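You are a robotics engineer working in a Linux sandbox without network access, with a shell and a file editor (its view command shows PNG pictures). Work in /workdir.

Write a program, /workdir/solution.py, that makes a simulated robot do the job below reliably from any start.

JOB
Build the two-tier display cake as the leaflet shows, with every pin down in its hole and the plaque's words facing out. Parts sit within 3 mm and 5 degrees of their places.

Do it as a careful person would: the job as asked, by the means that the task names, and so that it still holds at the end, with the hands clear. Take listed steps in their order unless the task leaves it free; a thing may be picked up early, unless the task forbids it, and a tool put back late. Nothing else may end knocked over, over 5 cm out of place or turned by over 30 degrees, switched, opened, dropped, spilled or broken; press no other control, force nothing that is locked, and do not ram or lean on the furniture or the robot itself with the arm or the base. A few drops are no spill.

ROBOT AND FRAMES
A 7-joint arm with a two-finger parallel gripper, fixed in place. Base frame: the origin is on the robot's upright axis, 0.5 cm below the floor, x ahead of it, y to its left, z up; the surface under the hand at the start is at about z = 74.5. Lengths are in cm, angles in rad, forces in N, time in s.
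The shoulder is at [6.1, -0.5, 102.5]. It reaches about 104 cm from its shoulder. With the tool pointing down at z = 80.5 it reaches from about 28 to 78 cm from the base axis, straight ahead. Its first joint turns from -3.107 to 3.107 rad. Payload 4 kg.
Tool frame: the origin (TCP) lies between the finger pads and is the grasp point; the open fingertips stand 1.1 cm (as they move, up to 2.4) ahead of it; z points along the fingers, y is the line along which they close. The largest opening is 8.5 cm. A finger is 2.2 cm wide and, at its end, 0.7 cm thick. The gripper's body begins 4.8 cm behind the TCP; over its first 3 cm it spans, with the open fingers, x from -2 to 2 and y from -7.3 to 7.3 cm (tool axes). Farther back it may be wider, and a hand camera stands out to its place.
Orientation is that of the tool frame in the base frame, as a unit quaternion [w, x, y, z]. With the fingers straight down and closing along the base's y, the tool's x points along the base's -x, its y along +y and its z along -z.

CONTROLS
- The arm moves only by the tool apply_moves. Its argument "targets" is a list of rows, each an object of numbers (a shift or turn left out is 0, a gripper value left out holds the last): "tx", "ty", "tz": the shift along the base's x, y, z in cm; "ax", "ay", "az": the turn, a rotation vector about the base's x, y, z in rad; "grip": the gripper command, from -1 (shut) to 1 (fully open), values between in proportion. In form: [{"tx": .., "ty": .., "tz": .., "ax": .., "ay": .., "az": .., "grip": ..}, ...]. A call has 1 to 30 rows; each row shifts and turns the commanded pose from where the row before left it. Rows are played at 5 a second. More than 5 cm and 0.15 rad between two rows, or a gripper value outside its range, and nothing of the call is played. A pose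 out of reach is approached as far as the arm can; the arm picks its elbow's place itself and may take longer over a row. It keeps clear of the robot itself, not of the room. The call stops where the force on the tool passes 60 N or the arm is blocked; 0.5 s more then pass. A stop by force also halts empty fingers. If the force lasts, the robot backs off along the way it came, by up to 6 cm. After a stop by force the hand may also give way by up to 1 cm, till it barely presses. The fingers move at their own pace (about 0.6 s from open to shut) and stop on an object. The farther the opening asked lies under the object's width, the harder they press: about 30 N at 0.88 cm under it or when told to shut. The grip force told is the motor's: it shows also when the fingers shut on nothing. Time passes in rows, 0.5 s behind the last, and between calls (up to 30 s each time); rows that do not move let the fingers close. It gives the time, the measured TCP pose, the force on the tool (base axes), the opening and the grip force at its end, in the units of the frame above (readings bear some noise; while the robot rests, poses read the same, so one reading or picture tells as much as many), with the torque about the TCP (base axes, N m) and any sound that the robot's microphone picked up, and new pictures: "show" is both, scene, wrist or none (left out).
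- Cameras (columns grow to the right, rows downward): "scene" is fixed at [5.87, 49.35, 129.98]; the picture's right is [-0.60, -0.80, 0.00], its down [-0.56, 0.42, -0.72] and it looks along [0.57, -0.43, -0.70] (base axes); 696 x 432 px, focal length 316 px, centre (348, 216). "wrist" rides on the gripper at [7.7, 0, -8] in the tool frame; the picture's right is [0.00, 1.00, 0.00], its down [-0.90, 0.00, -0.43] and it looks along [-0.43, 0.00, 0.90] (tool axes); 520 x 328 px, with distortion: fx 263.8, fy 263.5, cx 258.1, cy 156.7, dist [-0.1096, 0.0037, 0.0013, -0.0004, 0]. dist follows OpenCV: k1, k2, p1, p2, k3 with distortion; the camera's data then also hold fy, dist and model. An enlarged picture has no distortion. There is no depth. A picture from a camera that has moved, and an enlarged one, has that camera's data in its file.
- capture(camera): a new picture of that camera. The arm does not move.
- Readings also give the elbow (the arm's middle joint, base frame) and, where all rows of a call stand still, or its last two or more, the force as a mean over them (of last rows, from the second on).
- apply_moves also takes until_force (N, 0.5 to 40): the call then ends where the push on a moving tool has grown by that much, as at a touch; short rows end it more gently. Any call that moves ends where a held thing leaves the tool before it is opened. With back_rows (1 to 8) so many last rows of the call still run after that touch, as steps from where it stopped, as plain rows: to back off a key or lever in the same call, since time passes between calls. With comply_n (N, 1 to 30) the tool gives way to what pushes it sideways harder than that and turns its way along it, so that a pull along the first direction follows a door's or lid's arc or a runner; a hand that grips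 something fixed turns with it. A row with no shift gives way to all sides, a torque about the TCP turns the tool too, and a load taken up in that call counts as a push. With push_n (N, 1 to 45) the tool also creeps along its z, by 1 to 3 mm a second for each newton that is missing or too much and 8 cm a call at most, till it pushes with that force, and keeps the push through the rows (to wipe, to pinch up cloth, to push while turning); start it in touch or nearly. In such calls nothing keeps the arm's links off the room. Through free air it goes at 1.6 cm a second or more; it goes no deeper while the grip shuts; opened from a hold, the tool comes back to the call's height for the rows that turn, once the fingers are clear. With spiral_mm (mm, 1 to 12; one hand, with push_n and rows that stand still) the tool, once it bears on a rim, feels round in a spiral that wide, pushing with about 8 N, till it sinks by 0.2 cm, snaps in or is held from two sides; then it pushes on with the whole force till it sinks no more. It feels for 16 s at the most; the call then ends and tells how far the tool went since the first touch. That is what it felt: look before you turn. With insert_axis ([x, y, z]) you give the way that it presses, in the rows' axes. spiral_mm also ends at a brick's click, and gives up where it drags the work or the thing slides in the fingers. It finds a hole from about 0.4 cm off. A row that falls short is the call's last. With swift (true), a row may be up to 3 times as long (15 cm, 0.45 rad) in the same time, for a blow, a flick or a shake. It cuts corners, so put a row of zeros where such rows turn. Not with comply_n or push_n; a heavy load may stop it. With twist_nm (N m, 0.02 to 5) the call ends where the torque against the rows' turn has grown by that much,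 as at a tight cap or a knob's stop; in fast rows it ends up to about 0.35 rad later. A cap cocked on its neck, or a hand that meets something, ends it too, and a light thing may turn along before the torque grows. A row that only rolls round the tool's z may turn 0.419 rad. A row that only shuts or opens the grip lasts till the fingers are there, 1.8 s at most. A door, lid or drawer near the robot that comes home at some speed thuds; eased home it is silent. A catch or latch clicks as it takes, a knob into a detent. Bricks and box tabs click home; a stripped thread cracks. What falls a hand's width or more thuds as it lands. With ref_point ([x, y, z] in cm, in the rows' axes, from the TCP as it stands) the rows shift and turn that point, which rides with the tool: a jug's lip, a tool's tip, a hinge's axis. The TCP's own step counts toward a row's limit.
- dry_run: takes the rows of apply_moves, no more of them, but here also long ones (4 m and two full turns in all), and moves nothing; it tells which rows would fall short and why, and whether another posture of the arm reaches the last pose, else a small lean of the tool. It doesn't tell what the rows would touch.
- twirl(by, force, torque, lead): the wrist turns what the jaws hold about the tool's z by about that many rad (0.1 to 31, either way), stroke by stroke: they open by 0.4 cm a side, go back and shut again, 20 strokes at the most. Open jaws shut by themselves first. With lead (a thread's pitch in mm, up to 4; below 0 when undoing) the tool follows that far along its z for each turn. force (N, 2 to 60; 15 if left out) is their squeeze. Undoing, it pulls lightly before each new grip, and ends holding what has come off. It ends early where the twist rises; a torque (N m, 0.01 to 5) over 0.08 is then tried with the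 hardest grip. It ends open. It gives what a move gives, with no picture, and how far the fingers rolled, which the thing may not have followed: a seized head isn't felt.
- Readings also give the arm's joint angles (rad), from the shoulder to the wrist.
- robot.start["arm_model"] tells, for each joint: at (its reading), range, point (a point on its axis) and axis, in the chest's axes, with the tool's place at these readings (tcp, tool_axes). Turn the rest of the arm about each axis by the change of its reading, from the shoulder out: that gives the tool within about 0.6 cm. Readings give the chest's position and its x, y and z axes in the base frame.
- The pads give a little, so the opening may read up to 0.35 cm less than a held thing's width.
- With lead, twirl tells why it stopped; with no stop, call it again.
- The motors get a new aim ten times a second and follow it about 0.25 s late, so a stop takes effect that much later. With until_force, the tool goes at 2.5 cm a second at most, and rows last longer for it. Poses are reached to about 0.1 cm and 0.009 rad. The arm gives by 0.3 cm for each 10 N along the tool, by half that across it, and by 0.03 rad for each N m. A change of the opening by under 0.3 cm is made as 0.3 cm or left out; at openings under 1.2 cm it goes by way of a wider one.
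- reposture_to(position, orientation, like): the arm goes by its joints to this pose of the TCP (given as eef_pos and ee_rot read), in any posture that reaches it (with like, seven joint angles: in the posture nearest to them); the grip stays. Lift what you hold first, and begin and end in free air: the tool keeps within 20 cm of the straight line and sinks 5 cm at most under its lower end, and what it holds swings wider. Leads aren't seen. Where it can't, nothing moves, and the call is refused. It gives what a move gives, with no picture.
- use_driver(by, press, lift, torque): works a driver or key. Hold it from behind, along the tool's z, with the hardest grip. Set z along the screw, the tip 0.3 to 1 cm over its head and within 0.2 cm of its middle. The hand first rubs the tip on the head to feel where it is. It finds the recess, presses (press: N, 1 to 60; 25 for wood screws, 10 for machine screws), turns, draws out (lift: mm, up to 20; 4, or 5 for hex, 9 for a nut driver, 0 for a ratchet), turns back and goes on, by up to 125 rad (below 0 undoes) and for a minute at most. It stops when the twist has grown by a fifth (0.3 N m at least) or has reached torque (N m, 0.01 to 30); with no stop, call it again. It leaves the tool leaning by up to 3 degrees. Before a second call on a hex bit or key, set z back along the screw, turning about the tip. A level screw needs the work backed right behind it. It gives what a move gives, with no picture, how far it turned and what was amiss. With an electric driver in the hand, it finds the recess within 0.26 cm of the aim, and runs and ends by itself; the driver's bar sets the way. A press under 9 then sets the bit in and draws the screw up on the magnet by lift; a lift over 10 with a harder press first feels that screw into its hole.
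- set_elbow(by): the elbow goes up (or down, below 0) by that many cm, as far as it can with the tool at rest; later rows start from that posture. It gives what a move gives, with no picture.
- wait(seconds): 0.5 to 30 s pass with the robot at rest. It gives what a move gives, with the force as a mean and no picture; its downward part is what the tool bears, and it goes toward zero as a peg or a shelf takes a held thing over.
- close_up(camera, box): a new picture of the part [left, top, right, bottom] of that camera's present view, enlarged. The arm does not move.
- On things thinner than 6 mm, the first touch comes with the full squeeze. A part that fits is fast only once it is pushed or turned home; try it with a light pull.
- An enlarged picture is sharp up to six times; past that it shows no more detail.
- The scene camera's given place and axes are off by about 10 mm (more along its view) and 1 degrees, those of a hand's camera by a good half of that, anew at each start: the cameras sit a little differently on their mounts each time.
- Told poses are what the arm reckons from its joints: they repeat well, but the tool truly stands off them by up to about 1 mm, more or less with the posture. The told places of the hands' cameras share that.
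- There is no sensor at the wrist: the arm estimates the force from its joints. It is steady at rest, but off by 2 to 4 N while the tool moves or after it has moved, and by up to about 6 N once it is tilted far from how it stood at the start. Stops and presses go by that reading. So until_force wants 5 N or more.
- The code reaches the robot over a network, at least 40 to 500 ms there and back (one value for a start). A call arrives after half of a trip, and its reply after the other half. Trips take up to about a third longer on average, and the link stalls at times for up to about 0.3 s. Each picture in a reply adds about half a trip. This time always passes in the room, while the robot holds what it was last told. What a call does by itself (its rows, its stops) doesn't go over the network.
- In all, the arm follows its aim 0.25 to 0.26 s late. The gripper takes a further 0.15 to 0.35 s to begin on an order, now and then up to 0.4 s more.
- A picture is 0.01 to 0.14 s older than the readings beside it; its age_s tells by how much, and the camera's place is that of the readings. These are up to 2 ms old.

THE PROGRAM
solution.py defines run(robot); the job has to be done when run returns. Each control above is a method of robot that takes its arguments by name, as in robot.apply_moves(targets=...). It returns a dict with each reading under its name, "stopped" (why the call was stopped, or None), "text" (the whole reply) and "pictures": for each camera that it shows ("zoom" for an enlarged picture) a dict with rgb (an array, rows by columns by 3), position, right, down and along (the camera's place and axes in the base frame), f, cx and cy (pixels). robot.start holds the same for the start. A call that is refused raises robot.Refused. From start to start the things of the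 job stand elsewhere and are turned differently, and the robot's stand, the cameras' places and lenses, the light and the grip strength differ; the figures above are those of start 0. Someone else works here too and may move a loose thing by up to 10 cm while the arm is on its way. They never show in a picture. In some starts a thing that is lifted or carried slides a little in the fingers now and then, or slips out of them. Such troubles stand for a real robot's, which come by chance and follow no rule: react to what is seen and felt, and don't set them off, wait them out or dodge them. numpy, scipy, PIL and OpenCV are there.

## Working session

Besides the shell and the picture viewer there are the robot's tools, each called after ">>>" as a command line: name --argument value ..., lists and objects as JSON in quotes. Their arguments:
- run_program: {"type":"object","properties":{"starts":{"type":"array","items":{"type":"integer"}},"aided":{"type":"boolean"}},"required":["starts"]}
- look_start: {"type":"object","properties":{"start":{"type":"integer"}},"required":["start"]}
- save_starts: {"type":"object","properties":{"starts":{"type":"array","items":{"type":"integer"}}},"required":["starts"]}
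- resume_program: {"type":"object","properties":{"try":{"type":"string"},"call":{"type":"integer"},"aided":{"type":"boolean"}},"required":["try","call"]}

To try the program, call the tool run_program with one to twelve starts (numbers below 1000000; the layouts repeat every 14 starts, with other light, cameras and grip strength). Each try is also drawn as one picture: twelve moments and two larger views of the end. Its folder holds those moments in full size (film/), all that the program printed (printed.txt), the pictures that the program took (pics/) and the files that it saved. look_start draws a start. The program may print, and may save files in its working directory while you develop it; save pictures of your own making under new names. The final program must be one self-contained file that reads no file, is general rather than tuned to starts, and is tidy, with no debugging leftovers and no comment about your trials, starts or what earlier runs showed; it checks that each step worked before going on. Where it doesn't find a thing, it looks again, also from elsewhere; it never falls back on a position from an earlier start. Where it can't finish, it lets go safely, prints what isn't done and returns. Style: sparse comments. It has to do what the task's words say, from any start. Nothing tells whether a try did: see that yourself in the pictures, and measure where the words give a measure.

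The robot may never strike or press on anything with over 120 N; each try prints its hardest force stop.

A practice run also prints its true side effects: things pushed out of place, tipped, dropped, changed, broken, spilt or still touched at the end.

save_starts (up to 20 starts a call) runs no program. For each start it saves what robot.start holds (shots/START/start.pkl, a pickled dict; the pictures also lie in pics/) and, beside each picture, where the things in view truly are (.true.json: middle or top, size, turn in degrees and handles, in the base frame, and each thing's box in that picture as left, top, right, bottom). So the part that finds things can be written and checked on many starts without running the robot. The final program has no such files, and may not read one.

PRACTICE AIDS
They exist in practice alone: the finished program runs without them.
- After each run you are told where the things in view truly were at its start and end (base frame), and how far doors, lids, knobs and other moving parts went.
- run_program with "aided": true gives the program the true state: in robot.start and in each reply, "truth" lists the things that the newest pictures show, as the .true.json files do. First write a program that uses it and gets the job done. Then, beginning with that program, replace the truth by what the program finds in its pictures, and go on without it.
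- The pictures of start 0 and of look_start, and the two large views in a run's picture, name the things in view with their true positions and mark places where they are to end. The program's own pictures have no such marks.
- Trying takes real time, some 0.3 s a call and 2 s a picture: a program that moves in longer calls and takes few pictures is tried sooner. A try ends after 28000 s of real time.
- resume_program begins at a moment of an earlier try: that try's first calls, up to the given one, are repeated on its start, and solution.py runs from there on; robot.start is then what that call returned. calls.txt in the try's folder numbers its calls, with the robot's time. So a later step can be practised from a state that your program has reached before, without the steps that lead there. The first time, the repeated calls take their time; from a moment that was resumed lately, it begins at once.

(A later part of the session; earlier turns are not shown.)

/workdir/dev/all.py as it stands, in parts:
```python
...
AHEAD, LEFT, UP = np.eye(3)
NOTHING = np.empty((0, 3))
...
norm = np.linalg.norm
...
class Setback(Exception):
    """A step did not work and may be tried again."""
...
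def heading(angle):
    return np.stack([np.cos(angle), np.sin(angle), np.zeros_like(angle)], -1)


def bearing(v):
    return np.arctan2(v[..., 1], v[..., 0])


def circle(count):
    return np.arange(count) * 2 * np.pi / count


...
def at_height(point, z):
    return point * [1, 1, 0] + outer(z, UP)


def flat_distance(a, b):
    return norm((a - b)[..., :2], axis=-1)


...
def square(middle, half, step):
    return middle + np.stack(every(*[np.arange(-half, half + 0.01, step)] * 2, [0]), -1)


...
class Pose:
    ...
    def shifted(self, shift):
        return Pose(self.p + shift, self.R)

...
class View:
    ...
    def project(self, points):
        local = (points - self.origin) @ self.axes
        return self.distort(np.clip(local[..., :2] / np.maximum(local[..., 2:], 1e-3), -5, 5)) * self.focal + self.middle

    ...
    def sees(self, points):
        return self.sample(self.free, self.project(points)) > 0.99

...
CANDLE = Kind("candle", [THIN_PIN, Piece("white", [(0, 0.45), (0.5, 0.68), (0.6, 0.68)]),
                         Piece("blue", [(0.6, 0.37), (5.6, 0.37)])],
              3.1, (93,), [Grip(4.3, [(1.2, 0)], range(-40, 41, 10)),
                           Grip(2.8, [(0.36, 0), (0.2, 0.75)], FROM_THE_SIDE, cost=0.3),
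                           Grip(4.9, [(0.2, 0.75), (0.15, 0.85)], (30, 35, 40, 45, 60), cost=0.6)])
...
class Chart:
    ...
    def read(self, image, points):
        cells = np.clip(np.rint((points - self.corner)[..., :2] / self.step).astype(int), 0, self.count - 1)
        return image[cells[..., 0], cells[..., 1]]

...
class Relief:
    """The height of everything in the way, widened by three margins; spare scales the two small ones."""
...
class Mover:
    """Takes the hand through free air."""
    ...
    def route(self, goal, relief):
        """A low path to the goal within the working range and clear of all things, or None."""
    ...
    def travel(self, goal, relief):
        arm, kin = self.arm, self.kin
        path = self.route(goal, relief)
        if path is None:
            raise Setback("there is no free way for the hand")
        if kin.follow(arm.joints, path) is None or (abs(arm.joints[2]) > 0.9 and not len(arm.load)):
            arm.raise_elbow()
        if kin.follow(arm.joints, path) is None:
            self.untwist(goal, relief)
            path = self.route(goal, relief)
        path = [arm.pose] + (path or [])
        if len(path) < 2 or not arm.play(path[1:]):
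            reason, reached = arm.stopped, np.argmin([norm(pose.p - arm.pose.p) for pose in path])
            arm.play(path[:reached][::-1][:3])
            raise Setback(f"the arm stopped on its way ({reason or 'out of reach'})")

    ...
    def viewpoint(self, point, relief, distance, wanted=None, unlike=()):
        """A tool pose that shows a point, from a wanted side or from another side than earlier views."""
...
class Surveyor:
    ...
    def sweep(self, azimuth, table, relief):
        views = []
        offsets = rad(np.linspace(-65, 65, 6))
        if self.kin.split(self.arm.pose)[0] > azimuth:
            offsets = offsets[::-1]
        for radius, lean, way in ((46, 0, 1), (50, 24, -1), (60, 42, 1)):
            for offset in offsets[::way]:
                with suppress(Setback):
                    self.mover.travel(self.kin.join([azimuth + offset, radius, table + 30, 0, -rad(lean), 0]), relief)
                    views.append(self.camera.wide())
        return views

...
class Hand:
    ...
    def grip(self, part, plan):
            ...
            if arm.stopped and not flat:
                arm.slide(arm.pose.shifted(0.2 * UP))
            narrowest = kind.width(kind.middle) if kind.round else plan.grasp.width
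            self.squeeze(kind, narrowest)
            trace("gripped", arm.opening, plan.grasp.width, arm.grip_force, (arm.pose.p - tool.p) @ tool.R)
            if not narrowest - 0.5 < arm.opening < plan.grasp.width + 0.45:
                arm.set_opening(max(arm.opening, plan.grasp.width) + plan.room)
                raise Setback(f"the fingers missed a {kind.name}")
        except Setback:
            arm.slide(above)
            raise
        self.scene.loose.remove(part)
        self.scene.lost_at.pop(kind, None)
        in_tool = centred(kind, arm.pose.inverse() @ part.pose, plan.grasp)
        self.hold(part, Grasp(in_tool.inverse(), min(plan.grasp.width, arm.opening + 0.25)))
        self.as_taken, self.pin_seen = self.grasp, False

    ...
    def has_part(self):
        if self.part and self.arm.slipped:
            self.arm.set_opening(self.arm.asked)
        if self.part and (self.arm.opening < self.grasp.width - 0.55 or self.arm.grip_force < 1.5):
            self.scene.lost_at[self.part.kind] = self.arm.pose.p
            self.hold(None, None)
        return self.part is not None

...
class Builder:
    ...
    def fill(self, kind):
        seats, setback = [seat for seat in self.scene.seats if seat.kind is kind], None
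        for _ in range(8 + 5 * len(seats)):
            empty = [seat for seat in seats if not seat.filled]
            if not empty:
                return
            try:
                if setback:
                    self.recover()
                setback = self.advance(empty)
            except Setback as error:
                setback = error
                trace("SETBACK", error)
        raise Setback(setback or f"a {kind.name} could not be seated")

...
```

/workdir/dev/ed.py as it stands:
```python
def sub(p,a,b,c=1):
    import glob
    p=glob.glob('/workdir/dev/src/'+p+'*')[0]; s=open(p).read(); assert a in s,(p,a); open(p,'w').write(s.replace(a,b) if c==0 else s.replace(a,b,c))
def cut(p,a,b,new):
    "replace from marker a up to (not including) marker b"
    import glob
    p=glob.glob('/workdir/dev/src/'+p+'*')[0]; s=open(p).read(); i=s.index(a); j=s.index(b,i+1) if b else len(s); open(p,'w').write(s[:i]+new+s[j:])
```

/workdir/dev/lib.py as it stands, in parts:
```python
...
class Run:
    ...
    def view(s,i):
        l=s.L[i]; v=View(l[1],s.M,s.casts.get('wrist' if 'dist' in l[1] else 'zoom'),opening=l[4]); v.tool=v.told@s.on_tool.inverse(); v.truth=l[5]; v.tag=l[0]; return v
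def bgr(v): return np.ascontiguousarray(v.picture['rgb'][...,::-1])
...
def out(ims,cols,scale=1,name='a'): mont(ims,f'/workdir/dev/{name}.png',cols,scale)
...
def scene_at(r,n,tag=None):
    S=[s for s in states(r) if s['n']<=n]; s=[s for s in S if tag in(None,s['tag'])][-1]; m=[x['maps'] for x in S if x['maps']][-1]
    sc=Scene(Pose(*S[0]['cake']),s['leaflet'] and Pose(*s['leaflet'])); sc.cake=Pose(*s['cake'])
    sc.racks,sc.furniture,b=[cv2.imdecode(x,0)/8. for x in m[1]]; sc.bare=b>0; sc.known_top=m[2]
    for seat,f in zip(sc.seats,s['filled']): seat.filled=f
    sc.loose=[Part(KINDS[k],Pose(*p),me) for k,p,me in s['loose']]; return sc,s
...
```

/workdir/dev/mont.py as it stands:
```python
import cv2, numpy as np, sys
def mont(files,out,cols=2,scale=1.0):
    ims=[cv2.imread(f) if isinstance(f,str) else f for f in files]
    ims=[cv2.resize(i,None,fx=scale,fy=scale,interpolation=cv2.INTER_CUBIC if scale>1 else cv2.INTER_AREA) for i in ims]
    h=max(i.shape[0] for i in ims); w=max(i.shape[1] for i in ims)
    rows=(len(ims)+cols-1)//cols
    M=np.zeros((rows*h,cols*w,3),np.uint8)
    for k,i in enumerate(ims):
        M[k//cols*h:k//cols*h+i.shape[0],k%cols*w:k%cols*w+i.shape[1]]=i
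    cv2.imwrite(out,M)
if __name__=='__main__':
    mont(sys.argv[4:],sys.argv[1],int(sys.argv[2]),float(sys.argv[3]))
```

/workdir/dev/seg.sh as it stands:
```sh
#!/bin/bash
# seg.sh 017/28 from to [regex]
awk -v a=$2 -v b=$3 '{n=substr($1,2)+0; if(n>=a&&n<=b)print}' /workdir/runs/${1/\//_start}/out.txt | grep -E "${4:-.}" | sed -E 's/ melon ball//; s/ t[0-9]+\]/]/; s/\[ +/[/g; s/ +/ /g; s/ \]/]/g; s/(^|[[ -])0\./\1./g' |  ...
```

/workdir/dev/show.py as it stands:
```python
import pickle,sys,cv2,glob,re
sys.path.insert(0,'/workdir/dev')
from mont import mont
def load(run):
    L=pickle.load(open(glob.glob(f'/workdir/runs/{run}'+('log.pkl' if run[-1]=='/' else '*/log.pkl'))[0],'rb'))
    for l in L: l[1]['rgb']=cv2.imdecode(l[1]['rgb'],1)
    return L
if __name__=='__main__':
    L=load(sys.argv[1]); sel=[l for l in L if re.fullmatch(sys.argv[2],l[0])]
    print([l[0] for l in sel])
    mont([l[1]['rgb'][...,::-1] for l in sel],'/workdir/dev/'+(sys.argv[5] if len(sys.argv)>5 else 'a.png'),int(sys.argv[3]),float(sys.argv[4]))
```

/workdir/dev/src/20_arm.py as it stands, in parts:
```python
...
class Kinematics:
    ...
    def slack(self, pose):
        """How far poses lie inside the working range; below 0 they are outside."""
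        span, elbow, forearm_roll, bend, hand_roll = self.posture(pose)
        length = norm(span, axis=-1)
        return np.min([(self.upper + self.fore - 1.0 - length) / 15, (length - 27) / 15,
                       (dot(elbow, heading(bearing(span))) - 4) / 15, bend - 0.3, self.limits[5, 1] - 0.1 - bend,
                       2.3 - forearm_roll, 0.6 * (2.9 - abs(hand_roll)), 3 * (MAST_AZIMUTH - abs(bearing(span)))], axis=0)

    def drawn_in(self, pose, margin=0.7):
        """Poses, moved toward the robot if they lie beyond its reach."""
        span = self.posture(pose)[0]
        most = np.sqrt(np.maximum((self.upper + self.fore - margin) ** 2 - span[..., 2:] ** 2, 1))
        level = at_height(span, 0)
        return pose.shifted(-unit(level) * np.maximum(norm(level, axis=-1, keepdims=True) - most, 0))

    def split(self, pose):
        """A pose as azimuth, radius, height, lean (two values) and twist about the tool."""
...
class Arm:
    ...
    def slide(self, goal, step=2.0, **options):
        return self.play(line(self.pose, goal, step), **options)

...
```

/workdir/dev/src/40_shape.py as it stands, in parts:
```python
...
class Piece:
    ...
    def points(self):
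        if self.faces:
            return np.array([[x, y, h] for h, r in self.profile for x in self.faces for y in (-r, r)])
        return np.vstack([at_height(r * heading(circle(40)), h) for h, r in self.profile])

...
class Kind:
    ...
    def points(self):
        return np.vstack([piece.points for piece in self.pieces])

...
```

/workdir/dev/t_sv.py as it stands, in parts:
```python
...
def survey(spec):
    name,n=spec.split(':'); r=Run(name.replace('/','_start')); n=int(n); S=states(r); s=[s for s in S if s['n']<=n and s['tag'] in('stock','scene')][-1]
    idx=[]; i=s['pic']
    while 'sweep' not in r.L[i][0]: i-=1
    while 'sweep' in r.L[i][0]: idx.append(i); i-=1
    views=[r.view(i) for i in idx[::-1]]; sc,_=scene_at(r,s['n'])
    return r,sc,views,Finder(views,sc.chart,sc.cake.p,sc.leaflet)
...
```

```bash
cd /workdir; cat > dev/t_r.py <<'E'
from lib import *
r=Run('035_start46'); sc,s=scene_at(r,767); kin=r.kin
v=r.view(len(r.L)-1); print(v.tag, v.tool.p, kin.split(v.tool), kin.slack(v.tool), sc.cake.p, [ (p.kind.name,p.centre) for p in sc.loose if p.kind is CANDLE])
class A: pose=v.tool; opening=8.5; load=NOTHING
class C: on_tool=r.on_tool
m=Mover(A,C,kin)
heights=sc.heights(); around = flat_distance(sc.chart.points, sc.cake.p)
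relief = Relief(sc.chart, np.maximum(heights, heights[around < 9].max() * (around < 20)))
for side in bearing(sc.cake.p-kin.shoulder)+circle(4):
    g=m.viewpoint(sc.cake.p,relief,36,wanted=UP+.5*heading(side)); p=m.route(g,relief); print(kin.split(g),kin.slack(g),p and len(p))
E
python3 dev/t_r.py; sed -n 1,95p dev/src/20_arm.py
```

```text
measure/look_at/close [48.76 20.27 83.21] [ 0.44 47.31 83.21 -0.58 -0.46  3.98] 0.3482243504452543 [45.26 45.92 82.43] [('candle', array([55.17, 16.59, 75.18])), ('candle', array([54.67, 21.59, 75.18]))]
[  0.91  64.67 108.84   0.16  -0.18  -0.48] 0.19296611710288783 None
[  1.05  56.43 106.82   0.     0.     0.69] 0.32436799531643157 None
[  0.94  50.82 106.64  -0.37  -0.32  -1.82] 0.3854139959105736 None
[  0.68  56.46 106.85   0.     0.    -0.69] 0.3227617269615115 None
# ---------------------------------------------------------------- arm

TOOL_DOWN = np.diag([1.0, -1.0, -1.0])
FULL_OPENING = 8.5
MAST_AZIMUTH = 1.92  # beyond this, the upper arm meets the camera mast


class Kinematics:
    """Predicts what the arm can reach and how its joints follow a path."""

    def __init__(self, start):
        model = start["arm_model"]
        origin, axes = np.array(start["chest position"]), np.array(start["chest axes"])
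        self.zero = np.array(model["at"])
        self.limits = np.array(model["range"])
        self.points = origin + np.array(model["point"]) @ axes
        self.axes = unit(np.array(model["axis"]) @ axes)
        self.tcp = origin + np.array(model["tcp"]) @ axes
        self.tool = (np.array(model["tool_axes"]) @ axes).T
        self.shoulder = at_height(self.points[0], self.points[1, 2])
        self.upper = norm(self.points[3] - self.points[1])
        self.fore = norm(self.points[5] - self.points[3])
        self.hand = norm(self.tcp - self.points[5])

    def forward(self, joints):
        turn, shift, points, axes = np.eye(3), np.zeros(3), [], []
        for point, axis, step in zip(self.points, self.axes, rot(self.axes * (joints - self.zero)[:, None])):
            points.append(turn @ point + shift)
            axes.append(turn @ axis)
            shift = shift + turn @ (point - step @ point)
            turn = turn @ step
        return Pose(turn @ self.tcp + shift, turn @ self.tool), np.array(points), np.array(axes)

    def follow(self, joints, path):
        """Joint angles at the end of a path; None if a joint runs out, or the elbow sinks or nears the mast."""
        for aim in path:
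            for _ in range(3):
                tool, points, axes = self.forward(joints)
                J = np.vstack([np.cross(axes, tool.p - points).T / 100, axes.T])
                error = np.r_[(aim.p - tool.p) / 100, rotvec(aim.R @ tool.R.T)]
                joints = joints + J.T @ np.linalg.solve(J @ J.T + 1e-5 * np.eye(6), error)
            slack = np.minimum(joints - self.limits[:, 0], self.limits[:, 1] - joints).min()
            elbow = points[3] - self.shoulder
            if slack < 0.02 or norm(error) > 0.004 or joints[5] < 0.1 or elbow[2] < -8 \
                    or (bearing(elbow) > MAST_AZIMUTH and norm(elbow[:2]) > 10):
                return None
        return joints

    def posture(self, pose):
        """The elbow-up arm at poses: shoulder to wrist, shoulder to elbow, and the wrist's three angles."""
        span = pose.p - self.hand * pose.z - self.shoulder
        length = norm(span, axis=-1, keepdims=True)
        along = span / length
        cos = np.clip((self.upper ** 2 + length ** 2 - self.fore ** 2) / (2 * self.upper * length), -1, 1)
        elbow = self.upper * (along * cos + unit(UP - along * along[..., 2:]) * np.sqrt(1 - cos ** 2))
        hinge = unit(np.cross(span - elbow, pose.z))
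        outward = np.cross(pose.z, hinge)
        return (span, elbow, angle_between(hinge, np.cross(UP, along)), angle_between(span - elbow, pose.z),
                np.arctan2(dot(pose.y, outward), dot(pose.x, outward)))

    def slack(self, pose):
        """How far poses lie inside the working range; below 0 they are outside."""
        span, elbow, forearm_roll, bend, hand_roll = self.posture(pose)
        length = norm(span, axis=-1)
        return np.min([(self.upper + self.fore - 1.0 - length) / 15, (length - 27) / 15,
                       (dot(elbow, heading(bearing(span))) - 4) / 15, bend - 0.3, self.limits[5, 1] - 0.1 - bend,
                       2.3 - forearm_roll, 0.6 * (2.9 - abs(hand_roll)), 3 * (MAST_AZIMUTH - abs(bearing(span)))], axis=0)

    def drawn_in(self, pose, margin=0.7):
        """Poses, moved toward the robot if they lie beyond its reach."""
        span = self.posture(pose)[0]
        most = np.sqrt(np.maximum((self.upper + self.fore - margin) ** 2 - span[..., 2:] ** 2, 1))
        level = at_height(span, 0)
        return pose.shifted(-unit(level) * np.maximum(norm(level, axis=-1, keepdims=True) - most, 0))

    def split(self, pose):
        """A pose as azimuth, radius, height, lean (two values) and twist about the tool."""
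        azimuth = bearing(pose.p - self.shoulder)
        local = rot_z(-azimuth) @ pose.R
        lean = swing(-UP, local[:, 2])
        roll = self.posture(pose)[4]
        twist = roll + wrap(bearing((rot(-lean) @ local)[:, 0]) - roll)
        return np.array([azimuth, flat_distance(pose.p, self.shoulder), pose.p[2], lean[0], lean[1], twist])

    def join(self, values):
        azimuth, radius, z, lean_x, lean_y, twist = np.asarray(values, float).T
        return Pose(at_height(self.shoulder + radius[..., None] * heading(azimuth), z),
                    rot_z(azimuth) @ rot(np.stack([lean_x, lean_y, 0 * z], -1)) @ rot_z(twist) @ TOOL_DOWN)

    def arc(self, a, b, fineness=1):
        """Poses from one split pose to another, one for each row."""
        change = np.abs(b - a)
        length = norm([change[0] * max(a[1], b[1]), change[1], change[2]])
        count = int(fineness * max(length / 4.0, (change[0] + norm(change[3:5]) + change[5]) / 0.14)) + 1
        return self.join(np.linspace(a, b, count + 1)[1:])
```

```bash
cd /workdir/dev; python3 - <<'E'
from ed import *
sub('60_',"""        path = self.route(goal, relief)
        if path is None:
            raise Setback("there is no free way for the hand")
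""","""        while (path := self.route(goal, relief)) is None:
            height = arm.pose.p[2]
            if height < kin.shoulder[2]:
                arm.slide(kin.drawn_in(arm.pose.shifted(9 * UP)))
            if arm.pose.p[2] < height + 3:
                raise Setback("there is no free way for the hand")
""")
E
cd ..; sed -n 95,160p dev/src/20_arm.py; for s in 47 48; do W=260 dev/seg.sh 035/$s 0 420 'SETB|stock|DROP' | sed -E 's/(straw|green|orang|pilla|candl|small)\[[^]]*\];? ?//g' | head -12; grep -i plaque runs/035_start$s/*.txt | grep -v out.txt | head -3| cut -c1-300; done; ls runs/035_start47
```

```text
        return self.join(np.linspace(a, b, count + 1)[1:])

    def tidy_joints(self, pose):
        """Joint angles for a pose with the elbow up and no joint wound up."""
        joints = np.array([0, 0.5, 0, 1.4, 0, 1.2, 0])
        goal, (tool, _, axes) = self.split(pose), self.forward(joints)
        joints[[0, 6]] = (goal - self.split(tool))[[0, 5]] / axes[[0, 6], 2]
        reached = self.follow(joints, self.arc(self.split(self.forward(joints)[0]), goal))
        return joints if reached is None else reached


def line(start, end, step=3.0):
    """Poses on the straight way between two poses, one for each row."""
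    shift, turn = end.p - start.p, rotvec(end.R @ start.R.T)
    count = int(max(norm(shift) / step, norm(turn) / 0.145)) + 1
    share = np.arange(1, count + 1)[:, None] / count
    return Pose(start.p + share * shift, rot(share * turn) @ start.R)


class Arm:
    """Plays poses on the robot and keeps its latest readings; load outlines what it holds, in the tool frame."""

    def __init__(self, robot):
        self.robot, self.load, self.slipped, self.asked = robot, NOTHING, False, FULL_OPENING
        self.note(robot.start)

    def note(self, reply):
        self.pose = Pose(reply["eef_pos"], Rotation.from_quat(np.roll(reply["ee_rot"], -1)).as_matrix())
        self.joints = np.array(reply["joint angles"], float)
        self.opening, self.grip_force = reply["gripper_width"], reply["grasp_force"]
        self.stopped = reply.get("stopped")
        self.slipped |= "left the tool" in (self.stopped or "")

    def play(self, path, **options):
        """Moves through the poses; false if the robot stopped on the way."""
        path = list(path)
        for first in range(0, len(path), 28):
            poses = list(line(self.pose, path[first], 4.8)) + path[first + 1:first + 28]
            rows = [dict(zip(("tx", "ty", "tz", "ax", "ay", "az"), np.r_[b.p - a.p, rotvec(b.R @ a.R.T)].tolist()))
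                    for a, b in zip([self.pose] + poses, poses)]
            try:
                self.note(self.robot.apply_moves(targets=rows[:30], **options))
            except self.robot.Refused as refusal:
                raise Setback(f"a move was refused ({refusal})") from refusal
            if self.stopped or norm(self.pose.p - poses[-1].p) > 1.0:
                return False
        return True

    def slide(self, goal, step=2.0, **options):
        return self.play(line(self.pose, goal, step), **options)

    def set_opening(self, width):
        grip = float(np.clip(2 * width / FULL_OPENING - 1, -1, 1))
        self.note(self.robot.apply_moves(targets=[{"grip": grip}] * 3))
        self.slipped, self.asked = False, width

    def reposture(self, pose, joints):
        orientation = np.roll(Rotation.from_matrix(pose.R).as_quat(), 1)
        self.note(self.robot.reposture_to(position=pose.p.tolist(), orientation=orientation.tolist(),
                                          like=joints.tolist()))

    def raise_elbow(self):
        with suppress(self.robot.Refused):
            self.note(self.robot.set_elbow(by=20))


[73 p31] DROPPED
[74 p31] SETBACK a plaque slipped out of the fingers
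[122 p53] stock [40.87 43.5 82.64] -144.9 candl[52.6 1
[134 p57] SETBACK a plaque is not where it was seen
[180 p79] stock [40.87 43.5 82.63] -144.9 candl[52.6 1
[189 p83] SETBACK a plaque is not where it was seen
[236 p105] stock [40.86 43.5 82.62] -144.9 candl[52.6 
[246 p109] SETBACK a plaque is not where it was seen
[294 p131] stock [40.85 43.49 82.66] -144.9 candl[52.6
[306 p135] SETBACK a plaque is not where it was seen
[351 p157] stock [40.86 43.5 82.64] -144.9 candl[52.6 
[367 p161] DROPPED
runs/035_start47/printed.txt:[74 p31 t154] SETBACK a plaque slipped out of the fingers
runs/035_start47/printed.txt:[134 p57 t283] SETBACK a plaque is not where it was seen
runs/035_start47/printed.txt:[189 p83 t414] SETBACK a plaque is not where it was seen
[71 p31] DROPPED
[72 p31] SETBACK a plaque slipped out of the fingers
[126 p53] stock [45.71 52.29 81.19] 35.1 green[25.2 48.
[138 p57] SETBACK a plaque is not where it was seen
[183 p79] stock [45.69 52.3 81.2] 35.1 green[25.2 48.1 
[193 p83] SETBACK a plaque is not where it was seen
[245 p105] stock [45.69 52.31 81.21] 35.1 green[25.2 
[255 p109] SETBACK a plaque is not where it was seen
[304 p131] stock [45.71 52.3 81.2] 35.1 green[25.2 48.1
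[315 p135] SETBACK a plaque is not where it was seen
[360 p157] stock [45.69 52.31 81.21] 35.1 green[25.2 48.
[376 p161] DROPPED
runs/035_start48/printed.txt:[72 p31 t153] SETBACK a plaque slipped out of the fingers
runs/035_start48/printed.txt:[138 p57 t302] SETBACK a plaque is not where it was seen
runs/035_start48/printed.txt:[193 p83 t426] SETBACK a plaque is not where it was seen
cal.npy
calls.txt
film
film.png
log.pkl
out.txt
pics
printed.txt
solution.py
state.pkl
```

```bash
cd /workdir; sed -n 38,183p dev/src/72_find.py; cat dev/t_sv.py
```

```text
        return sum(view.sample(view.free * (1 - view.layer("white")), view.project(ring)).sum(1) for view in views)

    return Pose(feet[np.argmax(printed(3.1) - printed(4.0))], sheet.R)


def squared_off(patch, outline):
    """The rectangle that most of a patch's outline follows, or the patch itself if there is none."""
    def sides(way):
        spread = outline @ way
        counts = np.convolve(np.bincount(np.rint(spread - spread.min()).astype(int)), [1, 2, 1], "same")
        half = len(counts) // 2
        ends = [counts[:half].argmax(), half + counts[half:].argmax()]
        return counts[ends].sum(), outer(spread.min() + ends + [0.7, -0.7], way)

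    (_, a), (_, b) = max(((sides(heading(angle)[:2]), sides(heading(angle + np.pi / 2)[:2]))
                          for angle in rad(np.arange(90))), key=lambda pair: pair[0][0] + pair[1][0])
    corners = np.array([a[0] + b[0], a[0] + b[1], a[1] + b[1], a[1] + b[0]])
    square = cv2.fillConvexPoly(np.zeros_like(patch), np.rint(corners).astype(np.int32), 1)
    return square if (square & patch).sum() > 0.9 * patch.sum() else patch


class Finder:
    """Finds the loose things in a set of views; each finder gives a list of (score, pose of the middle)."""

    def __init__(self, views, chart, cake, leaflet):
        self.views, self.chart, self.cake, self.table = views, chart, cake, cake[2] - CAKE_HEIGHT
        self.from_cake = flat_distance(chart.points, cake)
        behind_edge = self.behind_front_edge()
        self.bare, self.off_leaflet = self.seen("bare", 0) * (behind_edge > 0), True
        if leaflet is not None:
            behind, aside, _ = leaflet.inverse().carry(chart.points).transpose(2, 0, 1)
            self.bare *= (behind < 0) | (abs(aside) > LEAFLET_WIDTH / 2 + behind / 3)
            self.off_leaflet = (behind < -2) | (abs(aside) > LEAFLET_WIDTH / 2 + 2)
        self.on_table = np.maximum(ramp(chart.ring_mean(self.bare, 0, 7), 0.1, 0.2), self.from_cake < 14)
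        self.on_table *= self.table_top() * (behind_edge > -1.5) * (norm(chart.points, axis=-1) < FARTHEST_PART)
        self.racks, self.stands = self.find_racks()
        self.near_rack = chart.ring_mean(self.racks.astype(np.float32), 0, 3) > 0.05
        self.on_table[self.near_rack] = 1
        self.ground = np.select([self.from_cake < 9.1, self.from_cake < 12, self.racks], [CAKE_HEIGHT, BOARD_HEIGHT, RACK_HEIGHT])

    def seen(self, colour, *heights):
        """The cells that show a colour on all of the heights above the table."""
        return np.min([self.chart.evidence(self.views, colour, self.table + z, self.cake) for z in heights], 0)

    def best(self, score, least, apart, height):
        height = np.broadcast_to(height, score.shape)
        return [(value, Pose(at_height(point, self.table + self.chart.read(height, point))))
                for value, point in self.chart.peaks(score * self.on_table, least, apart, 24)]

    def spot(self, image, radius, inner, outer_radius):
        return self.chart.ring_mean(image, 0, radius) - self.chart.ring_mean(image, inner, outer_radius)

    def white_things(self, radius, height):
        light = self.seen("light", self.ground + height)
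        narrow, wide = (cv2.morphologyEx(light, cv2.MORPH_OPEN, self.chart.ring(0, r)) for r in (radius, 2.6))
        white = self.seen("white", self.ground + height) > 0.6
        return self.best(self.chart.ring_mean(narrow - wide, 0, 2.2) * white * self.off_leaflet, 0.03, 4, self.ground)

    def outlined(self, kind, finds, reach=1.5):
        """Finds on the ground, scored anew by how well the outline of a lying part shows within some reach."""
        scored = []
        for blob, point in ((blob, find.p) for blob, find in finds):
            views = sorted((view for view in self.views if view.sees(square(point, reach / 2, reach)).all()),
                           key=lambda view: -norm(view.origin - point))[-3:]
            if views:
                grounds = self.table + np.unique(self.ground[self.chart.window(point, reach)])
                spots = np.vstack([square(at_height(point, z), reach, max(0.3, reach / 15)) for z in grounds])
                best = lying_poses(kind, spots, views, leaning=reach > 2)[:1]
                scored.append((lying_score(kind, best, views)[0] + min(blob, 0.25), Pose(kind.centre(best), best.R)[0]))
        return scored

    def behind_front_edge(self):
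        """How far each cell lies behind the longest straight edge between the cake and the robot."""
        chart, light = self.chart, self.seen("light", 0)
        ways, distances = heading(bearing(self.cake) + rad(np.arange(-70, 70, 0.3))), np.arange(12, 45, chart.step)
        scores = []
        for way in ways:
            edges = self.cake - outer(distances, way)[:, None] + outer(np.arange(-45, 46, 1.5), np.cross(UP, way))
            scores.append(np.tanh(8 * abs(chart.read(light, edges + way / 2) - chart.read(light, edges - way / 2))).mean(1))
        i, j = np.unravel_index(np.argmax(scores), np.shape(scores))
        return (chart.points - self.cake) @ ways[i] + (distances[j] if scores[i][j] > 0.7 else 45)

    def table_top(self):
        """The convex area of all bare surface that joins up with the cake, and a little more."""
        chart = self.chart
        wide = cv2.morphologyEx((chart.ring_mean(self.bare, 0, 1.5) > 0.4).astype(np.uint8), cv2.MORPH_OPEN, chart.ring(0, 2))
        labels = cv2.connectedComponents(wide | (self.from_cake < 20))[1]
        hull = cv2.convexHull(np.argwhere(labels == chart.read(labels, self.cake))[:, ::-1].astype(np.int32))
        return cv2.dilate(cv2.fillConvexPoly(np.zeros_like(wide), hull, 1), chart.ring(0, 2))

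    def find_racks(self):
        chart = self.chart
        wood = ((self.seen("wood", 0.1, RACK_HEIGHT - 0.4) > 0.45) & (self.from_cake > 12.3)).astype(np.uint8)
        wood = cv2.morphologyEx(wood, cv2.MORPH_CLOSE, chart.ring(0, 0.8))
        wood = cv2.morphologyEx(wood, cv2.MORPH_OPEN, chart.ring(0, 1.6))
        covered, stands = np.zeros_like(wood), []
        for outline in cv2.findContours(wood, cv2.RETR_EXTERNAL, cv2.CHAIN_APPROX_NONE)[0]:
            area, rim = cv2.contourArea(outline) * chart.step ** 2, chart.point(outline[:, 0, ::-1])
            if 12 < area < 900 and chart.read(self.on_table, rim).mean() > 0.7:
                covered |= squared_off(cv2.drawContours(np.zeros_like(wood), [outline], 0, 1, -1), outline[:, 0])
                if area < 70:
                    stands.append(rim.mean(0))
        return covered > 0, stands

    def fruit(self, colour):
        return self.best(self.spot(self.seen(colour, self.ground + 1.35), 1.2, 1.6, 2.1), 0.25, 2.3, self.ground + 1.35)

    def small_cakes(self):
        return self.best(self.spot(self.seen("pink", 3.0, 5.8), 4.7, 5.5, 7), 0.25, 11, 5.9)

    def tipped_small_cakes(self):
        finds = self.best(self.spot(self.seen("pink", 7.0), 3.5, 6, 8) * self.off_leaflet, 0.15, 11, 5.0)
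        return [(score, Pose(find.p, rot(rad(100) * LEFT))) for score, find in finds]

    def standing_plaques(self):
        red = self.spot(self.seen("red", 3.2, 5.0), 3.5, 4.5, 6)
        return ([(1.0, Pose(at_height(stand, self.table + 3.9))) for stand in self.stands]
                + self.best(red * self.near_rack, 0.02, 8, 3.9))

    def lying_plaques(self, lost_at):
        red = cv2.morphologyEx(self.seen("red", self.ground + 0.4), cv2.MORPH_CLOSE, self.chart.ring(0, 1.2))
        finds = self.outlined(PLAQUE, self.best(self.spot(red, 3.2, 4.2, 5), 0.2, 8, self.ground) + self.white_things(1.2, 0.2))
        if lost_at is not None:
            finds += [(3.2 * score, find) for score, find in self.outlined(PLAQUE, [(0, Pose(at_height(lost_at, self.table)))], 7)]
        return finds

    def standing_pillars(self):
        light = np.minimum(self.seen("light", 6.2), 1.3)
        rim = np.min([np.roll(light, np.rint(3 * heading(angle)[:2]).astype(int), (0, 1)) for angle in circle(8)], 0)
        plain = self.chart.ring_mean(self.seen("plain", 6.2), 1, 2) > 0.45
        return self.best((rim - self.chart.ring_mean(light, 0, 0.3)) * plain * (self.from_cake > 10), 0.15, 1.9, 3.7)

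    def lying_pillars(self):
        finds = self.outlined(PILLAR, self.white_things(0.4, 1.0))
        return [(score - 0.2 * (flat_distance(find.p, self.cake) < 12), find) for score, find in finds]

    def standing_candles(self):
        blue = self.spot(self.seen("blue", 3.5, 5.4, 7.4), 0.3, 1, 2)
        finds = self.best(blue * np.where(self.near_rack, 1, 0.6) * (self.from_cake > 12), 0.2, 2.5, 5.4)
        return [(4 * (score - 0.42), point) for score, point in finds]

    def lying_candles(self):
        blue = self.chart.ring_mean(self.seen("blue", self.ground + 0.5) ** 3, 0, 2.4)
        return self.outlined(CANDLE, self.best(blue, 0.02, 4, self.ground))


from lib import *
def survey(spec):
    name,n=spec.split(':'); r=Run(name.replace('/','_start')); n=int(n); S=states(r); s=[s for s in S if s['n']<=n and s['tag'] in('stock','scene')][-1]
    idx=[]; i=s['pic']
    while 'sweep' not in r.L[i][0]: i-=1
    while 'sweep' in r.L[i][0]: idx.append(i); i-=1
    views=[r.view(i) for i in idx[::-1]]; sc,_=scene_at(r,s['n'])
    return r,sc,views,Finder(views,sc.chart,sc.cake.p,sc.leaflet)
def ortho(views,chart,z):
    P=at_height(chart.points,z); tot=0; w=0
    for v in views:
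        px=v.project(P); f=v.sample(v.free,px)*(unit(v.origin-P)[...,2]**6); tot=tot+f[...,None]*v.sample(v.rgb,px); w=w+f
    return np.ascontiguousarray(np.clip(tot/np.maximum(w,1e-6)[...,None]*150,0,255).astype(np.uint8)[...,::-1])
if __name__=='__main__':
    ims=[]
    for spec in sys.argv[1:]:
        r,sc,views,F=survey(spec); im=ortho(views,sc.chart,sc.table+1)
        for m,c in((F.on_table>.5,(0,255,0)),(F.racks,(255,0,255))):
            cv2.drawContours(im,cv2.findContours(m.astype(np.uint8),cv2.RETR_LIST,cv2.CHAIN_APPROX_NONE)[0],-1,c,1)
        print(spec,len(views))
        ims.append(im[::-1,::-1])
    out(ims,min(len(ims),2))
```

```bash
cd /workdir; for s in 47 48; do grep -E 'stock|measured plaq' runs/035_start$s/out.txt | grep -oE '^\[[0-9]+|plaqu\[[^]]*\]|measured plaque [^<]*' | head -12 | tr '\n' ' '; echo; done; python3 dev/t_sv.py 035/47:122 035/48:126
```

```text
[63 measured plaque [58.32 22.82 78.84] tilt 0.0 3 [122 plaqu[58.2 22.8 78.7] [180 plaqu[62.6 26.1 76.3] [236 plaqu[58.3 22.8 78.7] [294 plaqu[57.2 31.  75. ] [351 plaqu[56. 18. 75.] 
[61 measured plaque [68.15 21.74 77.34] tilt 0.0 3 [126 plaqu[68.  21.6 77.3] [183 plaqu[63.5 17.4 73.5] [245 plaqu[68.  21.5 77.3] [304 plaqu[72.8 23.4 77.1] [360 plaqu[64.9 29.  73.6] 
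035/47:122 18
035/48:126 18
```

View /workdir/dev/a.png

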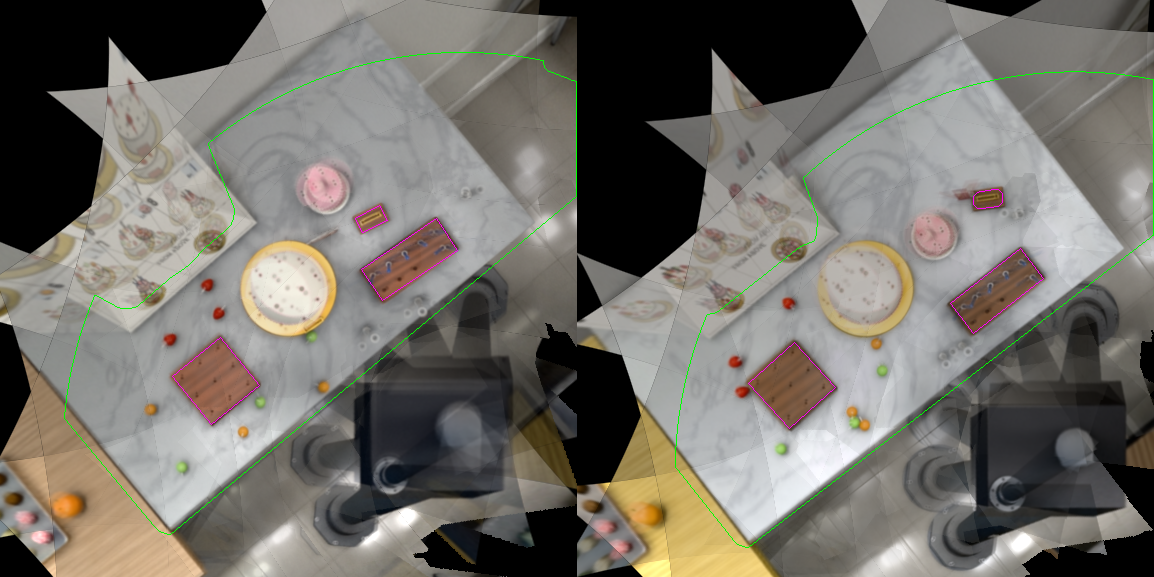

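```bash
cd /workdir; cat > dev/t_r.py <<'E'
from t_sv import *
ims=[]
for spec,px in(('035/47:122',(323,237)),('035/48:126',(962-577,195))):
    r,sc,views,F=survey(spec); n=sc.chart.count
    p=at_height(sc.chart.points[n-1-px[1],n-1-px[0]],sc.table+1.5); print(p,sc.table)
    vs=sorted([v for v in views if v.sees(square(p,2,4)).all()],key=lambda v:norm(v.origin-p))[:4]
    for v in (vs*4)[:4]:
        c=v.project(p); ims.append(cv2.resize(cv2.getRectSubPix(bgr(v),(100,100),(float(c[0]),float(c[1]))),None,fx=3,fy=3,interpolation=cv2.INTER_CUBIC))
out(ims,4)
E
python3 dev/t_r.py; sed -n 175,250p dev/src/40_shape.py; grep -n "def " dev/src/74_measure.py
```

```text
[53.6  34.75 76.39] 74.89261004299212
[68.96 28.05 74.92] 73.4187894934418
    faces = [(AHEAD, [x, 0, z / 2], UP, z / 2), (-AHEAD, [-x, 0, z / 2], UP, z / 2), (UP, [0, 0, z], AHEAD, x)]
    total = 0
    for view, (normal, middle, across, half) in product(views, faces):
        inside, outside = (view.project(poses.carry(middle + border * np.maximum([y + shift, half + shift], 0) @ [LEFT, across]))
                           for shift in (-margin, margin))
        plain = view.sample(view.layer("white"), inside)
        fits = 1 - plain if normal[0] > 0 else plain
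        score = view.sample(view.free, outside) * (fits * view.contrast(inside, outside) + fits - 1)
        total = total + ramp(dot(unit(view.origin - poses.p), poses.R @ normal), 0, 0.3) * score.mean(1)
    return total


def fallen_plaque_score(poses, views, margin=0.25):
    """For many poses of the plaque: how clearly its outline shows around an even white back or a red front."""
    y, z, way = np.transpose([(0.9, 3.1, 1), (2.8, 3.1, 1), (3.6, 2.5, 0), (3.6, 1.5, 0), (3.6, 0.6, 0), (3.0, 0, -1),
                              (2.2, -0.55, 0), (1.5, -1.2, -1), (0.5, -1.2, -1)])
    points, normals = (np.r_[half, half * [-1, 1]] @ [LEFT, UP] for half in (np.c_[y, z], np.c_[way == 0, way]))
    on_face, total = points[:, 2] >= 0, 0
    for view in views:
        front = (dot(view.origin - poses.p, poses.x) > 0)[:, None]
        face = poses.shifted(np.where(front, 0.15, -0.15) * poses.x)
        inside, outside = (view.project(face.carry(points + shift * normals)) for shift in (-margin, margin))
        within = view.project(face.carry(0.6 * (points + UP)))
        plain = view.sample(view.layer("white"), inside)
        edge = (np.where(front & on_face, 1 - plain, plain) * view.sample(view.free, outside) * view.contrast(inside, outside)) ** 0.5
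        red = ramp(view.sample(view.layer("red"), within).mean(1), 0, 0.3)
        even = 1 - view.contrast(within, np.roll(inside, 4, 1)).mean(1)
        total = total + edge.mean(1) * np.where(front[:, 0], red, even)
    return total / len(views)


def tipped_cake_score(poses, views):
    """For many poses of the small cake: how well pink shows on its icing and not on its piping and plate."""
    outward, total = heading(circle(16)), 0
    for view in views:
        for radius, height, normal, icing in ((5, 1.3, outward, 1), (5, 3.9, outward, 1), (4.4, 4.7, UP, 0.5),
                                              (5.2, 0.7, outward, -0.5), (5.2, 4.6, outward, -1),
                                              (5.8, 0.2, outward, -0.5), (5, 0, -UP, -1)):
            ring = at_height(radius * outward, height)
            points = poses.carry(ring)
            facing = ramp(dot(unit(view.origin - points), poses.carry(ring + normal) - points), 0, 0.3)
            pixels = view.project(points)
            fits = view.sample(view.layer("icing"), pixels) - 0.5 * view.sample(view.layer("plain"), pixels) * (icing < 0)
            total = total + icing * (facing * fits).mean(1)
    return total / len(views)


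def lying_score(kind, poses, views, margin=0.25):
    if kind is PLAQUE:
        return fallen_plaque_score(poses, views, margin)
    return tipped_cake_score(poses, views) if kind is SMALL_CAKE else edge_score(kind, poses, views)


def lying_poses(kind, spots, views, leaning=True):
    """The likeliest poses of a part that lies flat, or leans on something, on one of some spots; the best first."""
    tilts = [tilt + lean for tilt in kind.rests if tilt for lean in (range(-56, 57, 14) if leaning else [0])]
    batches = (Pose.gather([kind.resting(spots[:, None], circle(48)[first::4], tilt)]) for tilt in tilts for first in range(4))
    poses = Pose.gather([batch[np.argsort(-lying_score(kind, batch, views[-1:]))[:100]] for batch in batches])
    return poses[np.argsort(-lying_score(kind, poses, views))]


def outline(kind, pose, view):
    """Visible points of a part's outline: in its frame, with their outward normals and their pieces."""
    scale, pieces = view.scale(kind.centre(pose)), kind.pieces
    pixels = [view.project(pose.carry(piece.points)).astype(np.float32) for piece in pieces]
    hulls = [cv2.convexHull(points, returnPoints=False)[:, 0] for points in pixels]
    found = []
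    for number, (piece, flat, hull) in enumerate(zip(pieces, pixels, hulls)):
        loop = np.r_[hull, hull[0]]
        steps = np.diff(flat[loop], axis=0)
        way = np.r_[0, np.cumsum(norm(steps, axis=1))]
        at = np.linspace(0, way[-1], int(np.clip(way[-1] / scale / 0.12, 8, 70)), endpoint=False)
        points = np.stack([np.interp(at, way, column) for column in piece.points[loop].T], -1)
        normals = unit(steps[np.searchsorted(way[1:-1], at, "right")] @ [[0, -1], [1, 0]])
        world = pose.carry(points)
        shown = view.sees(world)
7:def refit(kind, pose, views, play, axes=np.eye(3), sunk=False, fewest_holes=3):
22:def refit_held(kind, pose, view):
37:def pin_shows(kind, pose, views, times):
42:def blob_centre(view, colour, near):
58:def best_fit(kind, guesses, views, tries=3):
60:    def merit(poses):
73:def measure_fruit(kind, near, views):
90:def socket_score(pose, shifts, view, margin):
97:def measure_upright(kind, near, views):
116:def words_in_front(pose, view):
125:def measure_plaque(near, views):
140:def measure_fallen(kind, pose, views):
151:def measure(kind, near, grounds, views):
```

View /workdir/dev/a.png

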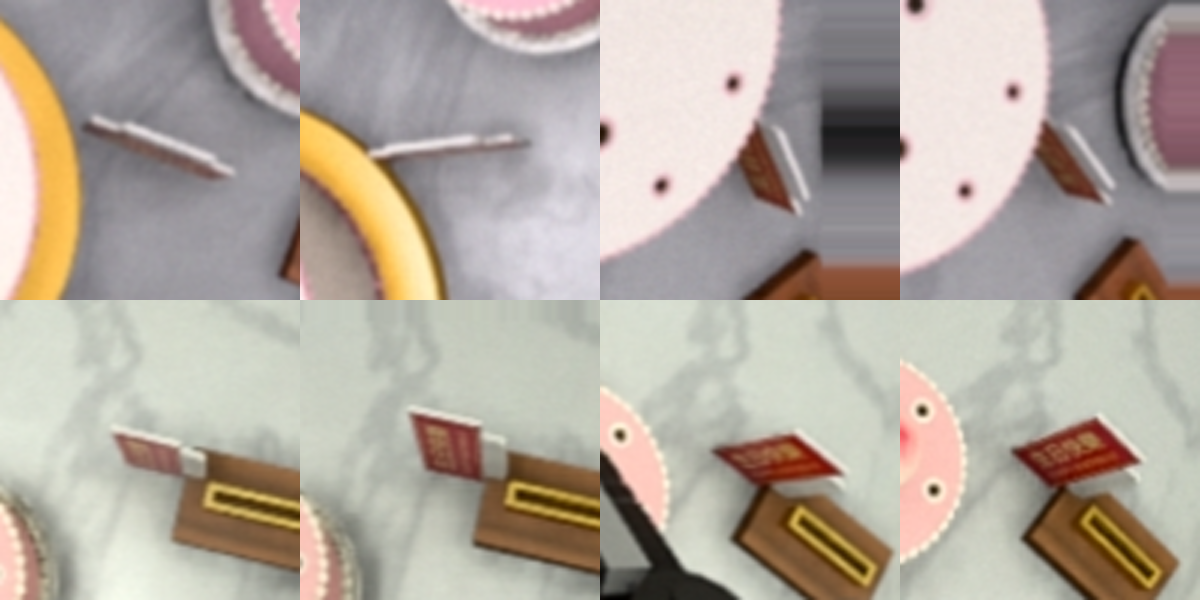

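```bash
cd /workdir
cat dev/src/10_base.py | head -60; cat dev/x_dev.py; cat dev/build.sh
```

```text
"""Builds the two-tier display cake. Lengths in cm, angles in rad, base frame unless named."""
from contextlib import suppress
from dataclasses import dataclass
from functools import cached_property, lru_cache
from itertools import combinations, cycle, islice, product

import cv2
import numpy as np
from scipy.optimize import least_squares
from scipy.spatial.transform import Rotation

AHEAD, LEFT, UP = np.eye(3)
NOTHING = np.empty((0, 3))
rad = np.radians
norm = np.linalg.norm
outer = np.multiply.outer


class Setback(Exception):
    """A step did not work and may be tried again."""


# ---------------------------------------------------------------- geometry

def unit(v):
    return v / np.maximum(norm(v, axis=-1, keepdims=True), 1e-12)


def dot(a, b):
    return np.sum(a * b, -1)


def rot(vector):
    return Rotation.from_rotvec(vector).as_matrix()


def rotvec(matrix):
    return Rotation.from_matrix(matrix).as_rotvec()


def rot_z(angle):
    return rot(outer(angle, UP))


def heading(angle):
    return np.stack([np.cos(angle), np.sin(angle), np.zeros_like(angle)], -1)


def bearing(v):
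    return np.arctan2(v[..., 1], v[..., 0])


def circle(count):
    return np.arange(count) * 2 * np.pi / count


def wrap(angle):
    return (angle + np.pi) % (2 * np.pi) - np.pi




import pickle, time, sys, traceback
MAXSB=5; SB=[]
class Abort(BaseException): pass
LOG=[]; SPY=[None]; STATE=[]; SV=[None]; CONS=sys.stdout
np.set_printoptions(precision=2,suppress=True,linewidth=200)
class Spy:
    def __init__(s,robot):
        s.r=robot; s.start=robot.start; s.Refused=robot.Refused; s.n=0; s.opening=robot.start['gripper_width']; s.truth=robot.start.get('truth'); s.t=0; s.last=robot.start
        for k,p in robot.start['pictures'].items(): s.keep('start_'+k,p)
    def keep(s,tag,p):
        q=dict(p); q['rgb']=cv2.imencode('.png',p['rgb'])[1]; LOG.append((tag,q,s.n,None,s.opening,s.truth))
    def __getattr__(s,name):
        def f(**k):
            try: r=getattr(s.r,name)(**k)
            except s.Refused as e: trace('REFUSED',name,str(e)[:150]); raise
            s.n+=1; s.opening=r.get('gripper_width',s.opening); s.t=r.get('t',s.t)
            if 'ft_force' in r: s.last=r
            if name in('reposture_to','set_elbow'): trace(name,np.array(r['joint angles']))
            if r.get('stopped') and (k.get('until_force',0)!=6 or 'left' in r['stopped']): trace('STOP',r['stopped'][:150],r.get('eef_pos'),'F')
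            for l in r.get('text','').split('\n'):
                if 'short' in l and name=='apply_moves': trace('SHORT',l[max(l.index('short')-60,0):][:200])
                if 'sound' in l.lower() or 'heard' in l.lower(): trace('SOUND',l[:150])
            for p in (r.get('pictures') or {}).values():
                s.truth=r.get('truth'); s.keep('/'.join(x.name for x in traceback.extract_stack()[-4:-1]),p); p['index']=len(LOG)-1
            return r
        return f
TNAME={'strawberry':'wax strawberry','pillar':'cake pillar','candle':'birthday candle','small cake':'small display cake','plaque':'plaque'}
TMID={'strawberry':.95,'pillar':1.9,'candle':2.15,'small cake':3.7,'plaque':.95}
def xtilt(p): return round(float(np.degrees(angle_between(p.z,UP))),1)
def xfmt(a):
    if isinstance(a,str) and a=='F': return 'F'+str(np.array(SPY[0].last['ft_force']).round(1))
    if isinstance(a,Part):
        s=f'{a.kind.name} {a.centre} tilt {xtilt(a.pose)}'; c=a.pose.p+a.pose.z*TMID.get(a.kind.name,.7)
        T=[t for t in (SPY[0].truth or []) if TNAME.get(a.kind.name,a.kind.name) in t['name'] and 'centre' in t]
        if T:
            t=min(T,key=lambda t:norm(t['centre']-c)); s+=f" <true {np.array(t['centre'])-c} tilt {t.get('tilt')}>"
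        return s
    if isinstance(a,Plan):
        if a.cost==np.inf: return 'NONE'
        g=a.grasp.tool
        return f"cost {a.cost:.2f} lean {180-xtilt(a.tool):.0f} gamma {np.degrees(np.arctan2(-g.x[2],-g.z[2])):.0f} skew {np.degrees(np.arcsin(g.y[2])):.0f} gc {a.grasp.cost:.2f} room {a.room} "+(f'seat {a.seat.place}' if a.seat else f'HOP {a.rest.p} tilt {xtilt(a.rest)}')
    if isinstance(a,Surveyor):
        SV[0]=a; return f'{a.scene.cake.p} {np.degrees(bearing(a.scene.cake.x)):.1f} '+'; '.join(f'{p.kind.name[:5]}{p.centre.round(1)}' for p in a.scene.loose)
    return str(a)
def trace(*a):
    s=f'[{SPY[0].n} p{len(LOG)-1} t{SPY[0].t:.0f}] '+' '.join(xfmt(x) for x in a); print(s,flush=True)
    if a[0] in('SETBACK','END'): print(s[:160],file=CONS)
    if a[0]=='SETBACK':
        SB.append(sum(s.filled for s in SV[0].scene.seats))
        if SB.count(SB[-1])>=MAXSB: raise Abort
    if SV[0] and a[0] in('scene','plan','SETBACK','in hand','track','measured','seated','END','stock'):
        sc=SV[0].scene; P=lambda p:p and (p.p,p.R); c=SV[0].camera
        STATE.append(dict(tag=a[0],n=SPY[0].n,pic=len(LOG)-1,cake=P(sc.cake),table=sc.table,leaflet=P(sc.leaflet),filled=[s.filled for s in sc.seats],loose=[(p.kind.name,P(p.pose),p.measured) for p in sc.loose],
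            part=[(x.kind.name,P(x.pose)) for x in a if isinstance(x,Part)],arm=(P(SV[0].arm.pose),SV[0].arm.joints,SV[0].arm.opening,SV[0].arm.load),
            maps=(sc.chart.corner,[cv2.imencode('.png',(m*8.).astype(np.uint8))[1] for m in(sc.racks,sc.furniture,sc.bare)],list(sc.known_top)) if a[0] in('scene','stock') else None))
        if a[0]=='scene': np.save('cal.npy',np.r_[c.mount.shift,rotvec(c.mount.turn),sc.cake.p,bearing(sc.cake.x),c.casts['wrist'],c.casts['zoom'],c.on_tool.p,rotvec(c.on_tool.R)])
xrun=run
def run(robot):
    sys.stdout=open('out.txt','w'); SPY[0]=robot=Spy(robot); t=time.time()
    try: xrun(robot)
    except Abort: pass
    except Exception: traceback.print_exc(file=sys.stdout); print(traceback.format_exc()[-300:],file=CONS)
    trace('END',SV[0] and sum(s.filled for s in SV[0].scene.seats),'real',round(time.time()-t),'cpu',round(time.process_time()))
    pickle.dump(LOG,open('log.pkl','wb')); pickle.dump((STATE,{k:v for k,v in robot.start.items() if k!='pictures'}),open('state.pkl','wb')); sys.stdout.flush()
#!/bin/bash
# build.sh [extra files]  -> solution.py
cd /workdir; cat dev/src/*.py "$@" > solution.py; python3 -m py_compile solution.py && wc -l solution.py
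```

```bash
cd /workdir/dev; python3 - <<'E'
from ed import *
sub('10_','''    """A step did not work and may be tried again."""

''','''    """A step did not work and may be tried again."""


TROUBLE = (Setback, ValueError, IndexError, cv2.error)  # the last three: a fit had too little to go on

''')
sub('90_',"""            except Setback as error:
                setback = error""","""            except TROUBLE as error:
                setback = error""")
sub('90_',"""    except Setback as error:
        return print(""","""    except TROUBLE as error:
        return print(""")
sub('90_',"""    except Setback as error:
        print(f"Stopped""","""    except TROUBLE as error:
        print(f"Stopped""")
sub('90_',"""        except Setback:
            arm.slide(above)""","""        except TROUBLE:
            arm.slide(above)""")
sub('90_',"""        with suppress(Setback):
            if hand.has_part():""","""        with suppress(*TROUBLE):
            if hand.has_part():""")
s=open('x_dev.py').read()
s=s.replace("""        SB.append(sum""","""        if not isinstance(a[1],Setback): traceback.print_exc(file=sys.stdout)
        SB.append(sum""")
open('x_dev.py','w').write(s)
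E
cd ..; dev/build.sh dev/x_dev.py
```

```text
2371 solution.py
```

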